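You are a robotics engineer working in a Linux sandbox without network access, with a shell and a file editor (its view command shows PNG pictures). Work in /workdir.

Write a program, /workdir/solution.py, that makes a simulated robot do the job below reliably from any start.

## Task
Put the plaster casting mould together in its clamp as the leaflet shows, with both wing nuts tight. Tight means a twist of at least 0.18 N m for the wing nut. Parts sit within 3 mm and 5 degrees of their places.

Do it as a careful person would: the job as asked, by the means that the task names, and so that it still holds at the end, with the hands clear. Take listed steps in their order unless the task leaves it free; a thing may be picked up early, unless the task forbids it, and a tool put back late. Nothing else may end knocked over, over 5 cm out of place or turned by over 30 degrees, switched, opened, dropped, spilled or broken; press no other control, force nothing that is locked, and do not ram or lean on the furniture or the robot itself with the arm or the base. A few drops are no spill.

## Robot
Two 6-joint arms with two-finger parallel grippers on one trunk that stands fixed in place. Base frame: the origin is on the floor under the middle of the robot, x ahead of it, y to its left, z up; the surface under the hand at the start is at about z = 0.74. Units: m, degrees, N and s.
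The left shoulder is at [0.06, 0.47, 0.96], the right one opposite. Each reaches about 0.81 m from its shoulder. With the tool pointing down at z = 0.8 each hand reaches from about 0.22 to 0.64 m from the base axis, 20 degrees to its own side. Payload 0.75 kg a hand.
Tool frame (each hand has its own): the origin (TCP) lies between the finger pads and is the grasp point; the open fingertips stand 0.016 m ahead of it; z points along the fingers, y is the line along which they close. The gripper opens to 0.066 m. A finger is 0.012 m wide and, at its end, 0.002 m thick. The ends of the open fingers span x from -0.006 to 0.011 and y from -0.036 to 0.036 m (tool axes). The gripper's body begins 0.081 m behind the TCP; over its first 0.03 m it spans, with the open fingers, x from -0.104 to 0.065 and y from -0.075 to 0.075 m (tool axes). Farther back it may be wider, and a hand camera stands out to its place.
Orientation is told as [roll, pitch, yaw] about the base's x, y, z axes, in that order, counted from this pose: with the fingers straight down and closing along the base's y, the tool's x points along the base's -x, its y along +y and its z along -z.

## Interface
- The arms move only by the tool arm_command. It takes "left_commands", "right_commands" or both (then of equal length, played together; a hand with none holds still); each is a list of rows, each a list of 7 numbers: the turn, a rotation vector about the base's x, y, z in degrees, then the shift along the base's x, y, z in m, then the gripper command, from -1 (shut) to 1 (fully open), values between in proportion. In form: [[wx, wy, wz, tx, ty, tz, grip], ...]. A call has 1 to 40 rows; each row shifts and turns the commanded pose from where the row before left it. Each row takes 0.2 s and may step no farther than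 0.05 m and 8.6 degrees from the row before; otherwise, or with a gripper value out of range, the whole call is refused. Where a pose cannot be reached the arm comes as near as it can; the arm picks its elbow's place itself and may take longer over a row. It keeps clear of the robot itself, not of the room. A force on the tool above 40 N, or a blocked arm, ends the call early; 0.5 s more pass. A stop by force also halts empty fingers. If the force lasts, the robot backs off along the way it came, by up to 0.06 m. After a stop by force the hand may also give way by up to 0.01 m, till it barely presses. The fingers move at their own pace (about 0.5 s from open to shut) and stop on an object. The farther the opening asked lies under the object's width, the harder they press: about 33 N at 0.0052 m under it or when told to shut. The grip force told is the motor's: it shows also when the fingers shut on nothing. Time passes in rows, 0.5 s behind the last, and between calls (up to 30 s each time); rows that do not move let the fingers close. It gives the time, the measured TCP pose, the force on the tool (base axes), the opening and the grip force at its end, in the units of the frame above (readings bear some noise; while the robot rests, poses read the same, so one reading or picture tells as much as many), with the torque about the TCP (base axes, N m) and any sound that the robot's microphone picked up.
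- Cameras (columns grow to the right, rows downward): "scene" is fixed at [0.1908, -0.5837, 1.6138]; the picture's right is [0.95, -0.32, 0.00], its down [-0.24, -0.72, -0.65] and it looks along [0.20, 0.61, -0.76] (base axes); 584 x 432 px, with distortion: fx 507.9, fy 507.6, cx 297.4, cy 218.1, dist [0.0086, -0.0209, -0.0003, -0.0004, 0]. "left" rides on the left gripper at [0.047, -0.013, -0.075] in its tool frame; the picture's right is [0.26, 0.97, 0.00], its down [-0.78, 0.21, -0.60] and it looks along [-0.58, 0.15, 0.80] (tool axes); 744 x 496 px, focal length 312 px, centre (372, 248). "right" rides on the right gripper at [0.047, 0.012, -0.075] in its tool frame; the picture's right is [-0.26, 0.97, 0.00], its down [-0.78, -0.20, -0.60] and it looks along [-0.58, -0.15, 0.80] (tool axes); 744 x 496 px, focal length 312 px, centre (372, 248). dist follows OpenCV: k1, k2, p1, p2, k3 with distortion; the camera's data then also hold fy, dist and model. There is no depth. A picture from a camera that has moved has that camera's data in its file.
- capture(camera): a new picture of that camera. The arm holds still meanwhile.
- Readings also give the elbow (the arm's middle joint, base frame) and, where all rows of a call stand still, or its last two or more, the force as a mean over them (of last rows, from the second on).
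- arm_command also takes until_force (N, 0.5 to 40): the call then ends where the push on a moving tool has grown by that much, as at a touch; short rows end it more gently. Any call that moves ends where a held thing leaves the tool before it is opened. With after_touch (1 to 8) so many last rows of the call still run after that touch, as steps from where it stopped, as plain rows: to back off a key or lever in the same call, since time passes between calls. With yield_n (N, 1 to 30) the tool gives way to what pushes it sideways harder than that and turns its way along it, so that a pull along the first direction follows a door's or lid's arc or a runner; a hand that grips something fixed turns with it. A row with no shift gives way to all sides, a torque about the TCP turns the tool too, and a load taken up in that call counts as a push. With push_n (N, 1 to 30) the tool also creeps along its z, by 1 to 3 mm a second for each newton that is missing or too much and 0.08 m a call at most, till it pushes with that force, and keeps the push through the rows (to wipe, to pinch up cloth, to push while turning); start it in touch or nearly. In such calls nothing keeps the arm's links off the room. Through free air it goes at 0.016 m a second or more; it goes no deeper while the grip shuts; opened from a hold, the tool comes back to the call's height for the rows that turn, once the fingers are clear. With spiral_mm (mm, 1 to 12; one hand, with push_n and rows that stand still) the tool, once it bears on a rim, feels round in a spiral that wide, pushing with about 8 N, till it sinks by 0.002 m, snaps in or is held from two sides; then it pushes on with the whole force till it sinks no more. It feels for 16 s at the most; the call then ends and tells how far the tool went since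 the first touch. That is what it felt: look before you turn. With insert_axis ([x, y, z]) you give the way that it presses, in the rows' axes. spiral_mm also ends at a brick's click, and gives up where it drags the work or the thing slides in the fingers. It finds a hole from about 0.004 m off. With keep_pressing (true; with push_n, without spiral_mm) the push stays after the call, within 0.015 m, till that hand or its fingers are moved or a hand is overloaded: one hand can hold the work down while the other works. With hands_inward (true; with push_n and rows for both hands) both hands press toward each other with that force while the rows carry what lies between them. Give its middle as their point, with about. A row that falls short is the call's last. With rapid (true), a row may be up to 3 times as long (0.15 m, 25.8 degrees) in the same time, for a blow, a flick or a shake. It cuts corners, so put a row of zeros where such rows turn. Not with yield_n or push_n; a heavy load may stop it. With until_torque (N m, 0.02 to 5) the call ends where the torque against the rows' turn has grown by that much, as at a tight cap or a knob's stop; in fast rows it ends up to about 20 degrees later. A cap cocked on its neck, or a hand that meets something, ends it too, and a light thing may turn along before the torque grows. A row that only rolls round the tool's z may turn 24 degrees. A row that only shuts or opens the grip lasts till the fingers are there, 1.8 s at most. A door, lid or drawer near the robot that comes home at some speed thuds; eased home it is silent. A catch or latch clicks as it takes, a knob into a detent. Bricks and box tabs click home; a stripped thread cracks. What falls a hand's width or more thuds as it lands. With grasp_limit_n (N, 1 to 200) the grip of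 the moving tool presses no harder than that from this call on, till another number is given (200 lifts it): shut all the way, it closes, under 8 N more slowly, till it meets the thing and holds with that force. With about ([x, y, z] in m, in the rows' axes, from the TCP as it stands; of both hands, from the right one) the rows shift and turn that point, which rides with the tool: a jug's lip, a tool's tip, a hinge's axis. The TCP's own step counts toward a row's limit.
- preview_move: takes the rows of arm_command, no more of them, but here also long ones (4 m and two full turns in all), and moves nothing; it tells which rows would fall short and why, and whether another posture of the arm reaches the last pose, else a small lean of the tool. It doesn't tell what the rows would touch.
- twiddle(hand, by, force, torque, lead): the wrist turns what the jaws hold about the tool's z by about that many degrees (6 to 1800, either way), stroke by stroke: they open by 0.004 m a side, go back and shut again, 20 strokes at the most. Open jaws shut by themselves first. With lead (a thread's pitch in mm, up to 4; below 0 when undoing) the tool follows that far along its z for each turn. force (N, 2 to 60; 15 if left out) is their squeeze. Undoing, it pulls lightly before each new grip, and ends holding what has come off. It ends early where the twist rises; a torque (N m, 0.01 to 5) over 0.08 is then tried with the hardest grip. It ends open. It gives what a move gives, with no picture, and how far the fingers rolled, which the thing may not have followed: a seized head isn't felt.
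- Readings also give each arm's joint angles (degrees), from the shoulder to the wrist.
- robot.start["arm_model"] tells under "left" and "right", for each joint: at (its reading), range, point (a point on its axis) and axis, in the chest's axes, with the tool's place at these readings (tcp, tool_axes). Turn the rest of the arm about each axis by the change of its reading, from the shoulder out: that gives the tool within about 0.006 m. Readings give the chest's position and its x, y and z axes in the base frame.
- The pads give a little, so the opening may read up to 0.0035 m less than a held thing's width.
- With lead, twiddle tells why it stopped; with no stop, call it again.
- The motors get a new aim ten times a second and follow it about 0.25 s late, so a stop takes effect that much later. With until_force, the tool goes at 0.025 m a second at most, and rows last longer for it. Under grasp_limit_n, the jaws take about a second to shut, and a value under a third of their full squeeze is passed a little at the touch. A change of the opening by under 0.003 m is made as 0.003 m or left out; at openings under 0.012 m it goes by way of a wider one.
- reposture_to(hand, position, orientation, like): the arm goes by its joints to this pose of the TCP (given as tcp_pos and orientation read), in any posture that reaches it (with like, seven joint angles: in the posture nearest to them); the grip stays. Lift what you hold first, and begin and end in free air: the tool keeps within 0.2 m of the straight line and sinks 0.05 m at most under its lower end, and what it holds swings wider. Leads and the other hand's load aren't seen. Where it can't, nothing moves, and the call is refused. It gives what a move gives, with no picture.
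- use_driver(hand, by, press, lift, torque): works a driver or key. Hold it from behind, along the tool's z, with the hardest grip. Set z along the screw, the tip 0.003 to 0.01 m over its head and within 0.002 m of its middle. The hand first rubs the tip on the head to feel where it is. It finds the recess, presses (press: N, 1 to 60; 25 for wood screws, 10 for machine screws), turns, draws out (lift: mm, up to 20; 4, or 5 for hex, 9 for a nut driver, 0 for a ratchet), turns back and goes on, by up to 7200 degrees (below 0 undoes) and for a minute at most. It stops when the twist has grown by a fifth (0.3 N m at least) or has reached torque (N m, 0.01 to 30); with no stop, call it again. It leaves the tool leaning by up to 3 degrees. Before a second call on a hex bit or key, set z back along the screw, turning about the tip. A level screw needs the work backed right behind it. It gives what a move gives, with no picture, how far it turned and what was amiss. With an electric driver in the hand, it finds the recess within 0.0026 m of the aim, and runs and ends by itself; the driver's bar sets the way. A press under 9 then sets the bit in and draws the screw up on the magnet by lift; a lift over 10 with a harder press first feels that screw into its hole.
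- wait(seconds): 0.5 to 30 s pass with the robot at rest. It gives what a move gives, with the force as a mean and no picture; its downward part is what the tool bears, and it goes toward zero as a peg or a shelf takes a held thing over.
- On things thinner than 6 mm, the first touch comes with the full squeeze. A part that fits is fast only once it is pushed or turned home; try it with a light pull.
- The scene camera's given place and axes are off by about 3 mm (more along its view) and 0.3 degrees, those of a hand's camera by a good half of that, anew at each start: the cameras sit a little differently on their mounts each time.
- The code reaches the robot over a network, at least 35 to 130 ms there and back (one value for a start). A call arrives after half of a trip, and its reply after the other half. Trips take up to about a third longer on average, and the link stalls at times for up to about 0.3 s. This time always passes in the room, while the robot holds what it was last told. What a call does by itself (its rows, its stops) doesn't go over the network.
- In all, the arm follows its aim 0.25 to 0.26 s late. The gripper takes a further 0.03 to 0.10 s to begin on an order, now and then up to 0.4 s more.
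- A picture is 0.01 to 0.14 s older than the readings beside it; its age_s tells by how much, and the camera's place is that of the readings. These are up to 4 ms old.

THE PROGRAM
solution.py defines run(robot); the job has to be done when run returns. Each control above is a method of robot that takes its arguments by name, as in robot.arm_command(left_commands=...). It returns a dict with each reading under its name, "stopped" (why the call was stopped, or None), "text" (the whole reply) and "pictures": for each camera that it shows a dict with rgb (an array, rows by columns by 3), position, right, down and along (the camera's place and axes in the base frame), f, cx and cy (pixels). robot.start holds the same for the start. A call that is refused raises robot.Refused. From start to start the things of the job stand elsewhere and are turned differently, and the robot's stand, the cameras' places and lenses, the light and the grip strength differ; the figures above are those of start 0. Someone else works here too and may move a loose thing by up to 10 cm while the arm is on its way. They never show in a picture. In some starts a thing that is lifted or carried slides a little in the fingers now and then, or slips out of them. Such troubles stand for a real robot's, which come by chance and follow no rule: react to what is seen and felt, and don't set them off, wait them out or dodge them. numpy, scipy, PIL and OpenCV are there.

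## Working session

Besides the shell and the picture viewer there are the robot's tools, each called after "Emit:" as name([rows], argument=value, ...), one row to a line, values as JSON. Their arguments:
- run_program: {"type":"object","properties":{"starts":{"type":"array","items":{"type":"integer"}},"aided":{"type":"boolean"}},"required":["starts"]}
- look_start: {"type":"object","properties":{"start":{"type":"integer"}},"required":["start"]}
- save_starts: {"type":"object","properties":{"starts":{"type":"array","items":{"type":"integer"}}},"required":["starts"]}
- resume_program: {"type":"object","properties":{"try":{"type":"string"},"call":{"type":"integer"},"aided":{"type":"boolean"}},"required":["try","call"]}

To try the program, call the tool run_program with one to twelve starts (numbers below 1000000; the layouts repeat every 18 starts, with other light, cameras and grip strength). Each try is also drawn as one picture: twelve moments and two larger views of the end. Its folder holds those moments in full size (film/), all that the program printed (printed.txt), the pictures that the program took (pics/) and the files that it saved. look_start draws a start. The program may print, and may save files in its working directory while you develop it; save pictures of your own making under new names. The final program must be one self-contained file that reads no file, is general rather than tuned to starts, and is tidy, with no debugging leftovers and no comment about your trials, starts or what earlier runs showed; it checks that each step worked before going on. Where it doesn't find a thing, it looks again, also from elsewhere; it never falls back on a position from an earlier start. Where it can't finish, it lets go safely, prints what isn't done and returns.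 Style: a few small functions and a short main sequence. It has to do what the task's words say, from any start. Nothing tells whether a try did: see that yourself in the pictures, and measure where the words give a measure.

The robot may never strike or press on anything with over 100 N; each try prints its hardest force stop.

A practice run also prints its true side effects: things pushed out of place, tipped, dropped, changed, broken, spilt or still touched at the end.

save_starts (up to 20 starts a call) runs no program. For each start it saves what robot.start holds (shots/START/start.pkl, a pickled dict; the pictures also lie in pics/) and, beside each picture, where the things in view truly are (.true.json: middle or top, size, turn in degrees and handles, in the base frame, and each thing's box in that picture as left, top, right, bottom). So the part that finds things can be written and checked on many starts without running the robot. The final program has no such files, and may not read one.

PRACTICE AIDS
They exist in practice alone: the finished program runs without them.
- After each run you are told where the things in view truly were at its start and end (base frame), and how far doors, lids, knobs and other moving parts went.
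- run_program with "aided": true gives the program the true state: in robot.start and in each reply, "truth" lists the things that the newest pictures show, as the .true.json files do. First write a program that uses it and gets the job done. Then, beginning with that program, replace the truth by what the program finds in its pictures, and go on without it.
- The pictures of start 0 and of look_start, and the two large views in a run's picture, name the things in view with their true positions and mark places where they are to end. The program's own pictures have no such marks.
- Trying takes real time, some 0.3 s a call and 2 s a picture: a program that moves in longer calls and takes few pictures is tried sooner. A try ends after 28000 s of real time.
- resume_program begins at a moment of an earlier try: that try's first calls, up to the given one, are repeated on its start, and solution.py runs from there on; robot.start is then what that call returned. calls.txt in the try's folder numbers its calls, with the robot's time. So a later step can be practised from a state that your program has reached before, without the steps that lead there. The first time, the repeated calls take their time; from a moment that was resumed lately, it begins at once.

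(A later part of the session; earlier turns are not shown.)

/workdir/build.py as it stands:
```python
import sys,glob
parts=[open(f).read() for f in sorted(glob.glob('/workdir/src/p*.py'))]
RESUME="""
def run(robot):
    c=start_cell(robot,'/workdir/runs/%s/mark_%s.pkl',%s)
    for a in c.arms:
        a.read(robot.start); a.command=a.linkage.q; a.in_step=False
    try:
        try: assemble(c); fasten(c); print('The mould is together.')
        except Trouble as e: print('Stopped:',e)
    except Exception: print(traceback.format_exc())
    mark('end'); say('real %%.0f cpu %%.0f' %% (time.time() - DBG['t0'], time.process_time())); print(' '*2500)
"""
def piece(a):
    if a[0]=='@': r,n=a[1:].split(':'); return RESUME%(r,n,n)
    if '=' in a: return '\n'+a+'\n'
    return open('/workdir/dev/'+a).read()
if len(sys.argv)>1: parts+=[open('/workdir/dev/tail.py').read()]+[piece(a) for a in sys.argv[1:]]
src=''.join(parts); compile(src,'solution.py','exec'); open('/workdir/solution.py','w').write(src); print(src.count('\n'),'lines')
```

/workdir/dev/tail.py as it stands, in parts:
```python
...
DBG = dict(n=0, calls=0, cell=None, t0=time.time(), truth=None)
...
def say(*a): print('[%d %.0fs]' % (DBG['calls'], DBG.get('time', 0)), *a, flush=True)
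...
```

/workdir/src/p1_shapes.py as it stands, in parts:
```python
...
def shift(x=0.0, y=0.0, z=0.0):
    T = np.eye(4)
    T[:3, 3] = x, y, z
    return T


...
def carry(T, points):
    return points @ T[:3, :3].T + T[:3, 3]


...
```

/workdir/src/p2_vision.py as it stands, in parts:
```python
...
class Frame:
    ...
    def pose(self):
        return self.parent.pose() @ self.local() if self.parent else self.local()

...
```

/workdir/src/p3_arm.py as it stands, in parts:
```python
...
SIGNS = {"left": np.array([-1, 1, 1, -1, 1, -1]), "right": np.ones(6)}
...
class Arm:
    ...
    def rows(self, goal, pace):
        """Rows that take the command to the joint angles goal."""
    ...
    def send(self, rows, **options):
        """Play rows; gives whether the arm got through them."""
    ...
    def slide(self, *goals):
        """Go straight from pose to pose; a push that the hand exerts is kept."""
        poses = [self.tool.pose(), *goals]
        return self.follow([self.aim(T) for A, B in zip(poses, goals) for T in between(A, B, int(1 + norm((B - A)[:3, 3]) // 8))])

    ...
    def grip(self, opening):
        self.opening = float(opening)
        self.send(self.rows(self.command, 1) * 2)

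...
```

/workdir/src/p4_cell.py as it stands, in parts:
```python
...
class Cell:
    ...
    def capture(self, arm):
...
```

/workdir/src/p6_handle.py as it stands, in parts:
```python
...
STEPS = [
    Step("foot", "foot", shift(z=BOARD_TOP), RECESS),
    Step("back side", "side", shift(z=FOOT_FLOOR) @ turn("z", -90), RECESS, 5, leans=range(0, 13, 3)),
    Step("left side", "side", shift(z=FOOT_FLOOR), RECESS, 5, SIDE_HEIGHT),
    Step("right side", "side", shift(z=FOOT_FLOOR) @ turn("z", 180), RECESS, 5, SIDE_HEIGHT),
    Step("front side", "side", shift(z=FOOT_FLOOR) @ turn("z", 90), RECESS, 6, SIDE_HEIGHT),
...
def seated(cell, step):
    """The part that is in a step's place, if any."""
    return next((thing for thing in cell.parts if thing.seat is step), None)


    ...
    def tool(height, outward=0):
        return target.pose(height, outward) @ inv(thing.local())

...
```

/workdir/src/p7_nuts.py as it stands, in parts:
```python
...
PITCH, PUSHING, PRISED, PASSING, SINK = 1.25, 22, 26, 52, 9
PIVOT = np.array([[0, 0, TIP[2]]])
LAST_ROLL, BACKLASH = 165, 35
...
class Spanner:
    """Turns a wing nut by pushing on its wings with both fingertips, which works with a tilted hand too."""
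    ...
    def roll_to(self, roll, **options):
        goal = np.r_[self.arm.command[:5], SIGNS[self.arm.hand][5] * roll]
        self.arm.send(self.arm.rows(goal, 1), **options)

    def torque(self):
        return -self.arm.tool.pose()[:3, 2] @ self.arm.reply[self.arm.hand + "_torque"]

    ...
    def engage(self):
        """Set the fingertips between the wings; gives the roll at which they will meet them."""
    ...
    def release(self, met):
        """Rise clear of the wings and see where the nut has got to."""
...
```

```bash
cd /workdir; head -c 1500 runs/062_start108/calls.txt; echo; tail -c 1500 runs/062_start108/calls.txt; ls runs/062_start108 | grep -v look_ | head -40; for r in 109 102 105; do grep "MARK down" runs/062_start$r/printed.txt; done
cat > dev/e30.py <<'EOF'

def nut_truth(c, arm):
    c.robot.capture(camera=arm.hand)
    return [(x['name'][:3], round(x['centre'][1]*1000), x['yaw'], x['tilt']) for x in DBG['truth'] if 'nut' in x['name'] or 'bar' in x['name']]
def curve(c, nut, limit, sink=2):
    s = Spanner(c, nut); a = s.arm
    for stroke_ in range(4):
        met = s.engage(); first = met - BACKLASH
        a.slide(shift(z=-sink) @ a.tool.pose()); a.grip(0); P0 = carry(a.tool.pose(), PIVOT[0])
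        say('GRIP w %.1f T %.2f' % (a.width, s.torque()), nut_truth(c, a)); done = False; r0 = s.roll()
        for roll in np.arange(first + 10, min(165, first + 200), 10):
            a.send(a.rows(np.r_[a.command[:5], SIGNS[a.hand][5] * roll], 1))
            say('CURVE cmd %.0f roll %.1f T %.3f w %.1f walk %s F %s' % (roll, s.roll(), s.torque(), a.width, carry(a.tool.pose(), PIVOT[0]) - P0, a.reply[a.hand + '_contact_force']), nut_truth(c, a))
            if s.torque() > limit or a.width < 5 or a.reply['stopped']: done = s.torque() > limit; break
        a.send(a.rows(np.r_[a.command[:5], a.linkage.q[5]], 1)); a.grip(PASSING); s.release(r0)
        if done: return
def fasten(c):
    left, right = (seated(c, step) for step in STEPS[-2:])
    curve(c, right, 0.25); curve(c, left, 0.4); curve(c, right, 0.5); curve(c, left, 0.7); curve(c, right, 0.7)
    return True
EOF
python build.py e30.py @062_start108:638
```

```text
1 0.8 s reposture_to
2 4.6 s arm_command
3 5.4 s reposture_to
4 8.3 s arm_command
5 8.4 s capture
6 31.4 s reposture_to
7 35.0 s arm_command
8 35.1 s capture
9 40.5 s reposture_to
10 42.7 s arm_command
11 42.8 s capture
12 46.5 s reposture_to
13 50.4 s arm_command
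14 50.4 s capture
15 53.3 s reposture_to
16 56.7 s arm_command
17 57.5 s reposture_to
18 61.0 s arm_command
19 61.1 s capture
20 65.0 s reposture_to
21 67.2 s arm_command
22 67.2 s capture
23 73.1 s reposture_to
24 76.9 s arm_command
25 76.9 s capture
26 84.1 s reposture_to
27 87.5 s arm_command
28 88.3 s reposture_to
29 92.0 s arm_command
30 93.0 s arm_command
31 93.0 s capture
32 94.9 s arm_command
33 95.7 s arm_command
34 95.7 s capture
35 97.5 s arm_command
36 98.2 s arm_command
37 99.8 s arm_command
38 101.2 s arm_command
39 101.3 s capture
40 112.6 s arm_command
41 113.3 s arm_command
42 116.5 s arm_command
43 117.6 s reposture_to
44 122.9 s arm_command
45 122.9 s capture
46 124.7 s capture
47 132.6 s arm_command
48 133.3 s arm_command
49 133.4 s capture
50 134.0 s capture
51 139.3 s arm_command
52 140.1 s arm_command
53 141.2 s arm_command
54 141.3 s capture
55 141.9 s capture
56 146.6 s arm_command
57 148.4 s arm_command
58 148.4 s capture
59 149.2 s capture
60 151.9 s reposture_to
61 156.7 s arm_command
62 157.5 s reposture_to
63 164.3 s arm_command
64 165.2 s arm_command
65 165.3 s capture
66 167.0 s arm_command
67 167.1 s capture
68 168.6 s arm_command
69 169.8 s arm_command
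70 171.2 s arm_command
71 171.
725 1363.9 s arm_command
726 1363.9 s capture
727 1367.2 s arm_command
728 1368.4 s arm_command
729 1369.5 s arm_command
730 1370.5 s arm_command
731 1371.5 s arm_command
732 1372.2 s arm_command
733 1373.5 s arm_command
734 1374.3 s arm_command
735 1375.0 s arm_command
736 1376.4 s arm_command
737 1376.4 s capture
738 1381.8 s arm_command
739 1382.6 s reposture_to
740 1386.6 s arm_command
741 1388.2 s arm_command
742 1388.2 s capture
743 1391.0 s arm_command
744 1392.2 s arm_command
745 1393.0 s arm_command
746 1394.2 s arm_command
747 1395.1 s arm_command
748 1396.1 s arm_command
749 1396.8 s arm_command
750 1398.2 s arm_command
751 1399.4 s arm_command
752 1400.8 s arm_command
753 1401.6 s reposture_to
754 1401.7 s capture
755 1403.6 s arm_command
756 1404.3 s arm_command
757 1405.1 s arm_command
758 1406.2 s arm_command
759 1407.2 s arm_command
760 1408.1 s arm_command
761 1408.9 s arm_command
762 1410.6 s arm_command
763 1411.3 s arm_command
764 1412.1 s arm_command
765 1412.8 s arm_command
766 1414.1 s arm_command
767 1415.5 s arm_command
768 1415.5 s capture
769 1420.8 s arm_command
770 1421.5 s reposture_to
771 1425.7 s arm_command
772 1427.1 s arm_command
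773 1427.1 s capture
774 1429.1 s arm_command
775 1430.2 s arm_command
776 1431.4 s arm_command
777 1432.3 s arm_command
778 1433.3 s arm_command
779 1434.1 s arm_command
780 1435.3 s arm_command
781 1436.1 s arm_command
782 1436.8 s arm_command
783 1438.2 s arm_command
784 1438.2 s capture
785 1443.5 s arm_command
calls.txt
film
film.png
mark_117.pkl
mark_149.pkl
mark_173.pkl
mark_216.pkl
mark_25.pkl
mark_258.pkl
mark_273.pkl
mark_311.pkl
mark_348.pkl
mark_385.pkl
mark_409.pkl
mark_444.pkl
mark_479.pkl
mark_563.pkl
mark_59.pkl
mark_638.pkl
mark_785.pkl
mark_96.pkl
pics
printed.txt
solution.py
[517 1000s] MARK down
[629 1188s] MARK down
[501 1011s] MARK down
[580 1139s] MARK down
[549 1070s] MARK down
[626 1198s] MARK down
2003 lines
```

Emit:
resume_program(try="062_start108", call=638, aided=true)

```text
start 108: the program ran to its end; ended at 1485 s after 278 calls; force stops 0; side effects: none; picture: runs/064_start108/film.png
truly, at the start (base frame, m): mould foot middle [0.335, 0.266, 0.754], turned 130.0 degrees; mould side middle [0.44, -0.287, 0.775], turned 176.0 degrees; mould side middle [0.316, -0.048, 0.775], turned -31.0 degrees; mould side middle [0.613, 0.074, 0.775], turned 25.0 degrees; mould side middle [0.619, -0.157, 0.775], turned -78.0 degrees; pouring collar middle [0.369, 0.451, 0.751], turned 80.0 degrees; clamp bar middle [0.518, 0.3, 0.746], turned 78.0 degrees; wing nut middle [0.555, -0.334, 0.75], turned -33.0 degrees; wing nut middle [0.357, -0.148, 0.75], turned 101.0 degrees
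truly, at the end (base frame, m): mould foot middle [0.485, 0.0, 0.772], turned 0.0 degrees; mould side middle [0.485, 0.031, 0.807], turned -180.0 degrees; mould side middle [0.486, -0.03, 0.807], turned 1.0 degrees; mould side middle [0.455, 0.001, 0.807], turned -89.0 degrees; pouring collar middle [0.486, 0.0, 0.847], turned -90.0 degrees; clamp bar middle [0.485, -0.001, 0.864], turned 90.0 degrees; wing nut middle [0.485, -0.085, 0.88], turned -99.0 degrees; wing nut middle [0.485, 0.085, 0.88], turned -176.0 degrees; leaflet middle [0.806, -0.007, 0.873], turned -97.0 degrees
```

```bash
cd /workdir; grep -h "CURVE\|GRIP\|SPANNER\|STOP" runs/064*/printed.txt | sed "s/'cla'//; s/'win', //g; s/CURVE cmd//" | cut -c1-170
```

```text
[642 1277s] SPANNER right wing nut right tilt 4 gap 1.28
[649 1284s] GRIP w 15.1 T 0.10 [(, -1, 90.0, 0), (-85, -77.0, 0), (85, 26.0, 0)]
[651 1285s]  -51 roll -51.9 T 0.131 w 15.1 walk [-0.1 -0.1 -0. ] F [-2.2, -1.6, 3.0] [(, -1, 90.0, 0), (-85, -83.0, 0), (85, 26.0, 0)]
[653 1286s]  -41 roll -42.0 T 0.135 w 15.1 walk [-0.2 -0.1 -0. ] F [0.6, 0.9, 5.3] [(, -1, 90.0, 0), (-85, -93.0, 0), (85, 26.0, 0)]
[655 1287s]  -31 roll -31.8 T 0.137 w 15.1 walk [-0.4 -0.2  0.1] F [-7.1, -5.5, 0.5] [(, -1, 90.0, 0), (-85, -103.0, 0), (85, 26.0, 0)]
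[657 1288s]  -21 roll -21.9 T 0.113 w 14.9 walk [-0.4 -0.1  0.1] F [-1.9, 0.4, 4.5] [(, -1, 90.0, 0), (-85, -113.0, 0), (85, 26.0, 0)]
[659 1288s]  -11 roll -12.3 T 0.115 w 14.9 walk [-0.5  0.   0.1] F [1.7, 1.9, 6.0] [(, -1, 90.0, 0), (-85, -122.0, 0), (85, 26.0, 0)]
[661 1289s]  -1 roll -2.1 T 0.136 w 14.9 walk [-0.8 -0.3  0.3] F [5.5, 5.2, 7.7] [(, -1, 90.0, 0), (-85, -132.0, 0), (85, 26.0, 0)]
[663 1290s]  9 roll 7.9 T 0.146 w 14.9 walk [-1.  -0.3  0.4] F [-2.9, -2.1, 3.7] [(, -1, 90.0, 0), (-85, -142.0, 0), (85, 26.0, 0)]
[665 1291s]  19 roll 17.9 T 0.114 w 14.8 walk [-1.2 -0.2  0.5] F [-3.6, -3.2, 2.1] [(, -1, 90.0, 0), (-85, -151.0, 0), (85, 26.0, 0)]
[667 1292s]  29 roll 28.2 T 0.118 w 14.8 walk [-1.2 -0.   0.5] F [-0.1, 0.5, 5.5] [(, -1, 90.0, 0), (-85, -161.0, 0), (85, 26.0, 0)]
[669 1293s]  39 roll 38.0 T 0.107 w 14.8 walk [-1.3  0.1  0.6] F [1.2, 1.2, 4.4] [(, -1, 90.0, 0), (-85, -171.0, 0), (85, 26.0, 0)]
[671 1294s]  49 roll 47.9 T 0.137 w 14.8 walk [-1.1  0.4  0.7] F [-3.7, -2.0, 3.0] [(, -1, 90.0, 0), (-85, 179.0, 0), (85, 26.0, 0)]
[673 1294s]  59 roll 57.8 T 0.091 w 14.8 walk [-1.2  0.5  0.8] F [-5.2, -2.6, 1.3] [(, -1, 90.0, 0), (-85, 170.0, 0), (85, 26.0, 0)]
[675 1295s]  69 roll 67.8 T 0.089 w 14.8 walk [-1.2  0.6  0.9] F [-4.7, -4.4, 0.2] [(, -1, 90.0, 0), (-85, 160.0, 0), (85, 26.0, 0)]
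[677 1296s]  79 roll 78.1 T 0.140 w 14.8 walk [-1.2  0.8  0.8] F [-0.8, -0.9, 3.5] [(, -1, 90.0, 0), (-85, 150.0, 0), (85, 26.0, 0)]
[679 1297s]  89 roll 88.1 T 0.091 w 14.8 walk [-1.2  1.   0.9] F [1.8, 0.9, 4.1] [(, -1, 90.0, 0), (-85, 140.0, 0), (85, 26.0, 0)]
[681 1298s]  99 roll 98.3 T 0.097 w 14.8 walk [-1.4  1.   0.8] F [1.0, 0.3, 3.2] [(, -1, 90.0, 0), (-85, 130.0, 0), (85, 26.0, 0)]
[683 1298s]  109 roll 108.1 T 0.096 w 14.6 walk [-1.3  1.2  0.8] F [-0.3, 1.2, 3.2] [(, -1, 90.0, 0), (-85, 120.0, 0), (85, 26.0, 0)]
[685 1299s]  119 roll 118.0 T 0.071 w 14.6 walk [-1.2  1.3  0.7] F [3.0, 4.2, 3.7] [(, -1, 90.0, 0), (-85, 110.0, 0), (85, 26.0, 0)]
[687 1300s]  129 roll 127.9 T 0.083 w 14.6 walk [-1.   1.4  0.8] F [2.9, 2.8, 4.1] [(, -1, 90.0, 0), (-85, 100.0, 0), (85, 26.0, 0)]
[697 1310s] GRIP w 16.6 T -0.02 [(, -1, 90.0, 0), (-85, 100.0, 0), (85, 26.0, 0)]
[699 1311s]  -48 roll -48.3 T 0.158 w 16.6 walk [-0.4 -0.   0. ] F [0.4, -0.4, 2.5] [(, -1, 90.0, 0), (-85, 94.0, 0), (85, 26.0, 0)]
[701 1312s]  -38 roll -38.4 T 0.121 w 16.6 walk [-0.7 -0.2  0.3] F [-4.3, -3.2, 0.8] [(, -1, 90.0, 0), (-85, 84.0, 0), (85, 26.0, 0)]
[703 1313s]  -28 roll -28.2 T 0.106 w 16.6 walk [-0.9 -0.   0.3] F [0.4, -0.5, 3.5] [(, -1, 90.0, 0), (-85, 74.0, 0), (85, 26.0, 0)]
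[705 1314s]  -18 roll -18.4 T 0.111 w 16.4 walk [-1.2  0.1  0.3] F [6.2, 5.3, 5.2] [(, -1, 90.0, 0), (-85, 64.0, 0), (85, 26.0, 0)]
[707 1315s]  -8 roll -8.1 T 0.141 w 16.4 walk [-1.5  0.3  0.2] F [4.8, 4.9, 6.0] [(, -1, 90.0, 0), (-85, 54.0, 0), (85, 26.0, 0)]
[709 1316s]  2 roll 1.8 T 0.120 w 16.4 walk [-1.8  0.5  0.3] F [-0.1, -0.1, 3.5] [(, -1, 90.0, 0), (-85, 44.0, 0), (85, 26.0, 0)]
[711 1316s]  12 roll 11.9 T 0.091 w 16.4 walk [-2.1  0.7  0.4] F [-2.2, -1.7, 2.3] [(, -1, 90.0, 0), (-85, 34.0, 0), (85, 26.0, 0)]
[713 1317s]  22 roll 21.8 T 0.081 w 16.2 walk [-2.5  0.9  0.5] F [-2.4, -1.4, 0.8] [(, -1, 90.0, 0), (-85, 25.0, 0), (85, 26.0, 0)]
[715 1318s]  32 roll 31.8 T 0.112 w 16.2 walk [-2.7  1.2  0.6] F [3.8, 4.3, 3.1] [(, -1, 90.0, 0), (-85, 15.0, 0), (85, 26.0, 0)]
[717 1319s]  42 roll 41.8 T 0.138 w 16.2 walk [-2.9  1.4  0.7] F [-4.6, -4.4, -0.2] [(, -1, 90.0, 0), (-85, 5.0, 0), (85, 26.0, 0)]
[719 1320s]  52 roll 51.8 T 0.132 w 16.0 walk [-2.5  1.9  0.7] F [2.5, 3.2, 2.7] [(, -1, 90.0, 0), (-85, -5.0, 0), (85, 26.0, 0)]
[721 1320s]  62 roll 61.3 T 0.114 w 16.0 walk [-2.6  2.2  0.8] F [-2.2, -1.3, 0.4] [(, -1, 90.0, 0), (-85, -14.0, 0), (85, 26.0, 0)]
[723 1321s]  72 roll 71.4 T 0.126 w 16.0 walk [-2.6  2.5  0.9] F [0.6, -0.6, -1.0] [(, -1, 90.0, 0), (-85, -24.0, 0), (85, 26.0, 0)]
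[725 1322s]  82 roll 81.5 T 0.092 w 16.0 walk [-2.6  2.7  0.9] F [-0.9, 0.2, 0.3] [(, -1, 90.0, 0), (-85, -34.0, 0), (85, 26.0, 0)]
[727 1323s]  92 roll 91.5 T 0.130 w 16.0 walk [-2.3  3.1  1. ] F [1.4, 1.3, 0.1] [(, -1, 90.0, 0), (-85, -44.0, 0), (85, 26.0, 0)]
[729 1324s]  102 roll 101.8 T 0.108 w 16.0 walk [-2.2  3.4  1. ] F [2.2, 2.5, 1.7] [(, -1, 90.0, 0), (-85, -54.0, 0), (85, 26.0, 0)]
[731 1325s]  112 roll 111.5 T 0.125 w 16.0 walk [-2.1  3.7  1.3] F [1.3, 1.5, -0.7] [(, -1, 90.0, 0), (-85, -64.0, 0), (85, 26.0, 0)]
[733 1326s]  122 roll 121.6 T 0.137 w 15.8 walk [-1.7  4.   1.3] F [2.4, 2.7, 0.6] [(, -1, 90.0, 0), (-85, -73.0, 0), (85, 26.0, 0)]
[735 1326s]  132 roll 131.8 T 0.124 w 15.5 walk [-1.1  3.7  1.7] F [-0.1, 0.4, 2.1] [(, -1, 90.0, 0), (-85, -77.0, 0), (85, 26.0, 0)]
[748 1339s] GRIP w 16.7 T 0.10 [(, -1, 90.0, 0), (-85, -78.0, 0), (85, 26.0, 0)]
[750 1340s]  -50 roll -50.3 T 0.110 w 16.4 walk [ 0.1 -0.   0.6] F [3.0, 2.8, 0.2] [(, -1, 90.0, 0), (-85, -78.0, 0), (85, 26.0, 0)]
[752 1341s]  -40 roll -40.6 T 0.201 w 15.7 walk [-0.2  0.1  1.8] F [0.9, 1.7, 0.4] [(, -1, 90.0, 0), (-85, -80.0, 0), (85, 26.0, 0)]
[754 1342s]  -30 roll -30.7 T 0.202 w 15.1 walk [-0.3 -0.1  2.6] F [7.1, 6.8, 1.1] [(, -1, 90.0, 0), (-85, -87.0, 0), (85, 26.0, 0)]
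[756 1343s]  -20 roll -20.5 T 0.218 w 14.8 walk [-0.5  0.1  3.5] F [4.1, 3.6, 0.0] [(, -1, 90.0, 0), (-85, -88.0, 0), (85, 26.0, 0)]
[758 1344s]  -10 roll -10.8 T 0.279 w 14.8 walk [-0.5  0.4  3.6] F [5.7, 3.8, -0.2] [(, -1, 90.0, 0), (-85, -96.0, 0), (85, 26.0, 0)]
[767 1359s] SPANNER left wing nut left tilt 4 gap 0.76
[774 1366s] GRIP w 16.6 T 0.02 [(, -1, 90.0, 0), (-85, -97.0, 0), (85, 26.0, 0)]
[776 1367s]  -58 roll -59.0 T 0.120 w 16.6 walk [ 0.2 -0.2  0. ] F [-4.6, 4.3, 2.1] [(, -1, 90.0, 0), (-85, -97.0, 0), (85, 16.0, 0)]
[778 1368s]  -48 roll -48.9 T 0.161 w 16.6 walk [ 0.5 -0.4  0.1] F [1.2, -0.7, 4.0] [(, -1, 90.0, 0), (-85, -97.0, 0), (85, 6.0, 0)]
[780 1369s]  -38 roll -39.1 T 0.138 w 16.6 walk [ 0.7 -0.6  0. ] F [-0.7, -0.2, 4.5] [(, -1, 90.0, 0), (-85, -97.0, 0), (85, -4.0, 0)]
[782 1370s]  -28 roll -28.8 T 0.178 w 16.4 walk [ 0.8 -0.8  0.1] F [0.3, -1.3, 4.1] [(, -1, 90.0, 0), (-85, -97.0, 0), (85, -14.0, 0)]
[784 1371s]  -18 roll -18.8 T 0.161 w 16.4 walk [ 0.9 -1.2  0.1] F [5.0, -5.2, 5.8] [(, -1, 90.0, 0), (-85, -97.0, 0), (85, -23.0, 0)]
[786 1371s]  -8 roll -8.6 T 0.208 w 16.4 walk [ 1.1 -1.4  0.3] F [5.1, -6.4, 7.1] [(, -1, 90.0, 0), (-85, -97.0, 0), (85, -33.0, 0)]
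[788 1372s]  2 roll 1.3 T 0.137 w 16.2 walk [ 0.9 -1.6  0.5] F [4.3, -4.7, 8.4] [(, -1, 90.0, 0), (-85, -97.0, 0), (85, -37.0, 0)]
[790 1373s]  12 roll 11.3 T 0.187 w 15.8 walk [ 0.9 -2.   0.9] F [3.6, -5.0, 8.1] [(, -1, 90.0, 0), (-85, -97.0, 0), (85, -41.0, 0)]
[792 1374s]  22 roll 21.1 T 0.211 w 15.8 walk [ 0.8 -2.5  0.9] F [-0.6, -1.0, 5.5] [(, -1, 90.0, 0), (-85, -97.0, 0), (85, -49.0, 0)]
[794 1375s]  32 roll 31.1 T 0.209 w 15.5 walk [ 0.1 -2.2  1.6] F [-4.5, 1.0, 5.2] [(, -1, 90.0, 0), (-85, -97.0, 0), (85, -51.0, 0)]
[796 1376s]  42 roll 41.1 T 0.184 w 15.3 walk [ 0.1 -2.3  1.9] F [1.5, -2.5, 6.7] [(, -1, 90.0, 0), (-85, -97.0, 0), (85, -56.0, 0)]
[798 1376s]  52 roll 51.0 T 0.232 w 15.5 walk [-0.2 -2.7  2. ] F [1.7, -4.4, 10.0] [(, -1, 90.0, 0), (-85, -97.0, 0), (85, -62.0, 0)]
[800 1377s]  62 roll 60.8 T 0.249 w 15.5 walk [-0.6 -2.7  2.1] F [-4.0, 2.2, 5.5] [(, -1, 90.0, 0), (-85, -97.0, 0), (85, -70.0, 0)]
[802 1378s]  72 roll 71.1 T 0.222 w 15.3 walk [-0.9 -2.8  2.2] F [-2.0, 0.5, 5.5] [(, -1, 90.0, 0), (-85, -97.0, 0), (85, -79.0, 0)]
[804 1379s]  82 roll 80.9 T 0.251 w 15.3 walk [-1.2 -2.8  2.1] F [-3.3, 1.5, 5.6] [(, -1, 90.0, 0), (-85, -97.0, 0), (85, -88.0, 0)]
[806 1380s]  92 roll 91.1 T 0.281 w 15.3 walk [-1.4 -2.7  2.1] F [-2.5, 1.3, 6.7] [(, -1, 90.0, 0), (-85, -97.0, 0), (85, -98.0, 0)]
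[808 1380s]  102 roll 100.6 T 0.322 w 15.5 walk [-1.3 -2.8  2. ] F [3.5, -4.2, 10.0] [(, -1, 90.0, 0), (-85, -97.0, 0), (85, -107.0, 0)]
[810 1381s]  112 roll 110.9 T 0.357 w 15.5 walk [-1.5 -2.6  1.9] F [-1.7, 0.0, 8.3] [(, -1, 90.0, 0), (-85, -97.0, 0), (85, -117.0, 0)]
[812 1382s]  122 roll 120.7 T 0.374 w 15.5 walk [-1.7 -2.4  1.9] F [-5.8, 4.9, 6.6] [(, -1, 90.0, 0), (-85, -96.0, 0), (85, -127.0, 0)]
[822 1395s] GRIP w 15.7 T -0.11 [(, -1, 90.0, 0), (-85, -96.0, 0), (85, -127.0, 0)]
[824 1396s]  -85 roll -85.8 T 0.152 w 15.1 walk [ 0.3 -0.2  0.6] F [-0.6, 1.5, 4.7] [(, -1, 90.0, 0), (-85, -96.0, 0), (85, -127.0, 0)]
[826 1397s]  -75 roll -76.3 T 0.228 w 14.9 walk [ 0.6 -0.4  0.8] F [0.5, -1.2, 6.5] [(, -1, 90.0, 0), (-85, -96.0, 0), (85, -127.0, 0)]
[828 1398s]  -65 roll -66.3 T 0.272 w 14.8 walk [ 0.7 -0.8  1.5] F [1.1, -3.2, 7.3] [(, -1, 90.0, 0), (-85, -96.0, 0), (85, -127.0, 0)]
[830 1398s]  -55 roll -56.4 T 0.401 w 14.9 walk [ 1.6 -0.7  1.6] F [5.7, -5.4, 7.7] [(, -1, 90.0, 0), (-85, -96.0, 0), (85, -133.0, 0)]
[839 1414s] SPANNER right wing nut right tilt 4 gap 0.00
[845 1420s] GRIP w 16.9 T 0.08 [(, -1, 90.0, 0), (-85, -96.0, 0), (85, -133.0, 0)]
[847 1421s]  -31 roll -31.7 T 0.147 w 16.6 walk [ 0.  -0.2  1. ] F [-3.6, -3.6, 2.0] [(, -1, 90.0, 0), (-85, -96.0, 0), (85, -133.0, 0)]
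[849 1422s]  -21 roll -21.8 T 0.213 w 16.0 walk [-0.  -0.1  1.5] F [-1.1, -1.2, 2.9] [(, -1, 90.0, 0), (-85, -97.0, 0), (85, -133.0, 0)]
[851 1423s]  -11 roll -11.8 T 0.202 w 15.7 walk [-0.3 -0.5  2.6] F [1.9, 1.8, 5.8] [(, -1, 90.0, 0), (-85, -97.0, 0), (85, -133.0, 0)]
[853 1424s]  -1 roll -2.3 T 0.485 w 16.4 walk [1.1 1.2 2.7] F [2.5, 0.5, 3.9] [(, -1, 90.0, 0), (-85, -97.0, 0), (85, -133.0, 0)]
[855 1425s]  9 roll 6.6 T 0.996 w 17.5 walk [2.4 1.6 3. ] F [3.5, 1.9, 1.0] [(, -1, 90.0, 0), (-85, -98.0, 0), (85, -133.0, 0)]
[864 1441s] SPANNER left wing nut left tilt 4 gap 0.11
[871 1448s] GRIP w 17.1 T -0.08 [(, -1, 90.0, 0), (-85, -98.0, 0), (85, -133.0, 0)]
[873 1449s]  -79 roll -80.3 T 0.197 w 16.7 walk [0.3 0.1 0.5] F [1.7, -2.3, 6.2] [(, -1, 90.0, 0), (-85, -98.0, 0), (85, -133.0, 0)]
[875 1450s]  -69 roll -70.4 T 0.212 w 16.4 walk [0.5 0.3 1. ] F [-4.3, 3.0, 3.6] [(, -1, 90.0, 0), (-85, -98.0, 0), (85, -133.0, 0)]
[877 1450s]  -59 roll -60.5 T 0.395 w 16.0 walk [0.4 0.2 1.4] F [-5.4, 3.2, 2.7] [(, -1, 90.0, 0), (-85, -98.0, 0), (85, -133.0, 0)]
[879 1451s]  -49 roll -50.9 T 0.456 w 16.4 walk [0.6 0.2 1.5] F [0.0, -1.6, 6.0] [(, -1, 90.0, 0), (-85, -98.0, 0), (85, -142.0, 0)]
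[881 1452s]  -39 roll -40.8 T 0.523 w 16.4 walk [ 0.8 -0.3  2. ] F [-0.5, -1.9, 6.5] [(, -1, 90.0, 0), (-85, -98.0, 0), (85, -151.0, 0)]
[883 1453s]  -29 roll -30.7 T 0.566 w 16.4 walk [ 1.1 -0.5  2.2] F [-4.2, 1.0, 2.7] [(, -1, 90.0, 0), (-85, -98.0, 0), (85, -160.0, 0)]
[885 1454s]  -19 roll -20.9 T 0.577 w 16.6 walk [ 1.4 -0.9  2.3] F [-2.4, 0.1, 4.3] [(, -1, 90.0, 0), (-85, -98.0, 0), (85, -168.0, 0)]
[887 1455s]  -9 roll -11.0 T 0.495 w 16.6 walk [ 1.8 -1.1  2.3] F [-3.4, 0.3, 2.6] [(, -1, 90.0, 0), (-85, -98.0, 0), (85, -176.0, 0)]
[889 1455s]  1 roll -3.2 T 1.689 w 17.5 walk [ 2.6 -2.3  2.6] F [-2.6, -3.4, 1.4] [(, -1, 90.0, 0), (-85, -98.0, 0), (85, -176.0, 0)]
[898 1472s] SPANNER right wing nut right tilt 4 gap 0.11
[906 1479s] GRIP w 16.4 T 0.10 [(, -1, 90.0, 0), (-85, -98.0, 0), (85, -176.0, 0)]
[908 1480s]  -29 roll -30.0 T 0.263 w 16.2 walk [-0.4 -1.  -0. ] F [2.8, 2.6, 7.8] [(, -1, 90.0, 0), (-85, -98.0, 0), (85, -176.0, 0)]
[910 1481s]  -19 roll -20.0 T 0.204 w 14.9 walk [-1.8 -2.4  0. ] F [-4.1, -4.2, 6.9] [(, -1, 90.0, 0), (-85, -98.0, 0), (85, -176.0, 0)]
[912 1482s]  -9 roll -11.1 T 0.972 w 15.8 walk [-2.3 -2.9  0. ] F [-2.5, -4.3, 6.0] [(, -1, 90.0, 0), (-85, -99.0, 0), (85, -176.0, 0)]
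```

```bash
cd /workdir; cp -r src old/src_062; cat > dev/e31.py <<'EOF'

def nut_truth(c, arm):
    c.robot.capture(camera=arm.hand)
    return [(x['name'][:3], round(x['centre'][1]*1000), x['yaw'], x['tilt']) for x in DBG['truth'] if 'nut' in x['name'] or 'bar' in x['name']]
def curve(c, nut, limit, sink=2):
    s = Spanner(c, nut); a = s.arm
    for stroke_ in range(6):
        met = s.engage(); s.roll_to(met - 10)
        a.slide(shift(z=-sink) @ a.tool.pose()); a.grip(0); P0 = carry(a.tool.pose(), PIVOT[0])
        say('GRIP w %.1f T %.2f' % (a.width, s.torque()), nut_truth(c, a)); done = False; r0 = s.roll()
        for roll in np.arange(met, min(165, met + 200), 8):
            a.send(a.rows(np.r_[a.command[:5], SIGNS[a.hand][5] * roll], 1))
            say('CURVE cmd %.0f roll %.1f T %.3f w %.1f walk %s F %s' % (roll, s.roll(), s.torque(), a.width, carry(a.tool.pose(), PIVOT[0]) - P0, a.reply[a.hand + '_contact_force']), nut_truth(c, a))
            if s.torque() > limit or a.width < 9 or a.reply['stopped']: done = s.torque() > limit; break
        s.release(r0)
        if done: return
def fasten(c):
    left, right = (seated(c, step) for step in STEPS[-2:])
    curve(c, right, 0.28); curve(c, left, 0.5); curve(c, right, 0.5); curve(c, left, 0.5)
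    return True
EOF
python build.py e31.py @062_start109:629
```

```text
2003 lines
```

Emit:
resume_program(try="062_start109", call=629, aided=true)

```text
start 109: the program ran to its end; ended at 1468 s after 364 calls; force stops 2, the hardest at 51 N; side effects: none; picture: runs/065_start109/film.png
truly, at the start (base frame, m): mould foot middle [0.481, 0.252, 0.754], turned 154.0 degrees; mould side middle [0.579, -0.138, 0.775], turned -86.0 degrees; mould side middle [0.432, -0.034, 0.775], turned 154.0 degrees; mould side middle [0.567, -0.354, 0.775], turned 164.0 degrees; mould side middle [0.323, -0.118, 0.775], turned -125.0 degrees; pouring collar middle [0.476, 0.444, 0.751], turned 51.0 degrees; clamp bar middle [0.661, 0.426, 0.746], turned 56.0 degrees; wing nut middle [0.597, -0.271, 0.75], turned 16.0 degrees; wing nut middle [0.445, 0.037, 0.75], turned 45.0 degrees
truly, at the end (base frame, m): mould foot middle [0.585, 0.05, 0.772], turned 90.0 degrees; mould side middle [0.555, 0.05, 0.807], turned -90.0 degrees; mould side middle [0.616, 0.049, 0.807], turned 90.0 degrees; mould side middle [0.586, 0.019, 0.807], turned 0.0 degrees; mould side middle [0.586, 0.08, 0.807], turned 180.0 degrees; pouring collar middle [0.586, 0.049, 0.847], turned -91.0 degrees; clamp bar middle [0.585, 0.051, 0.864], turned -90.0 degrees; wing nut middle [0.585, -0.035, 0.88], turned 35.0 degrees; wing nut middle [0.585, 0.135, 0.88], turned -101.0 degrees; leaflet middle [0.875, 0.056, 0.873], turned -79.0 degrees
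```

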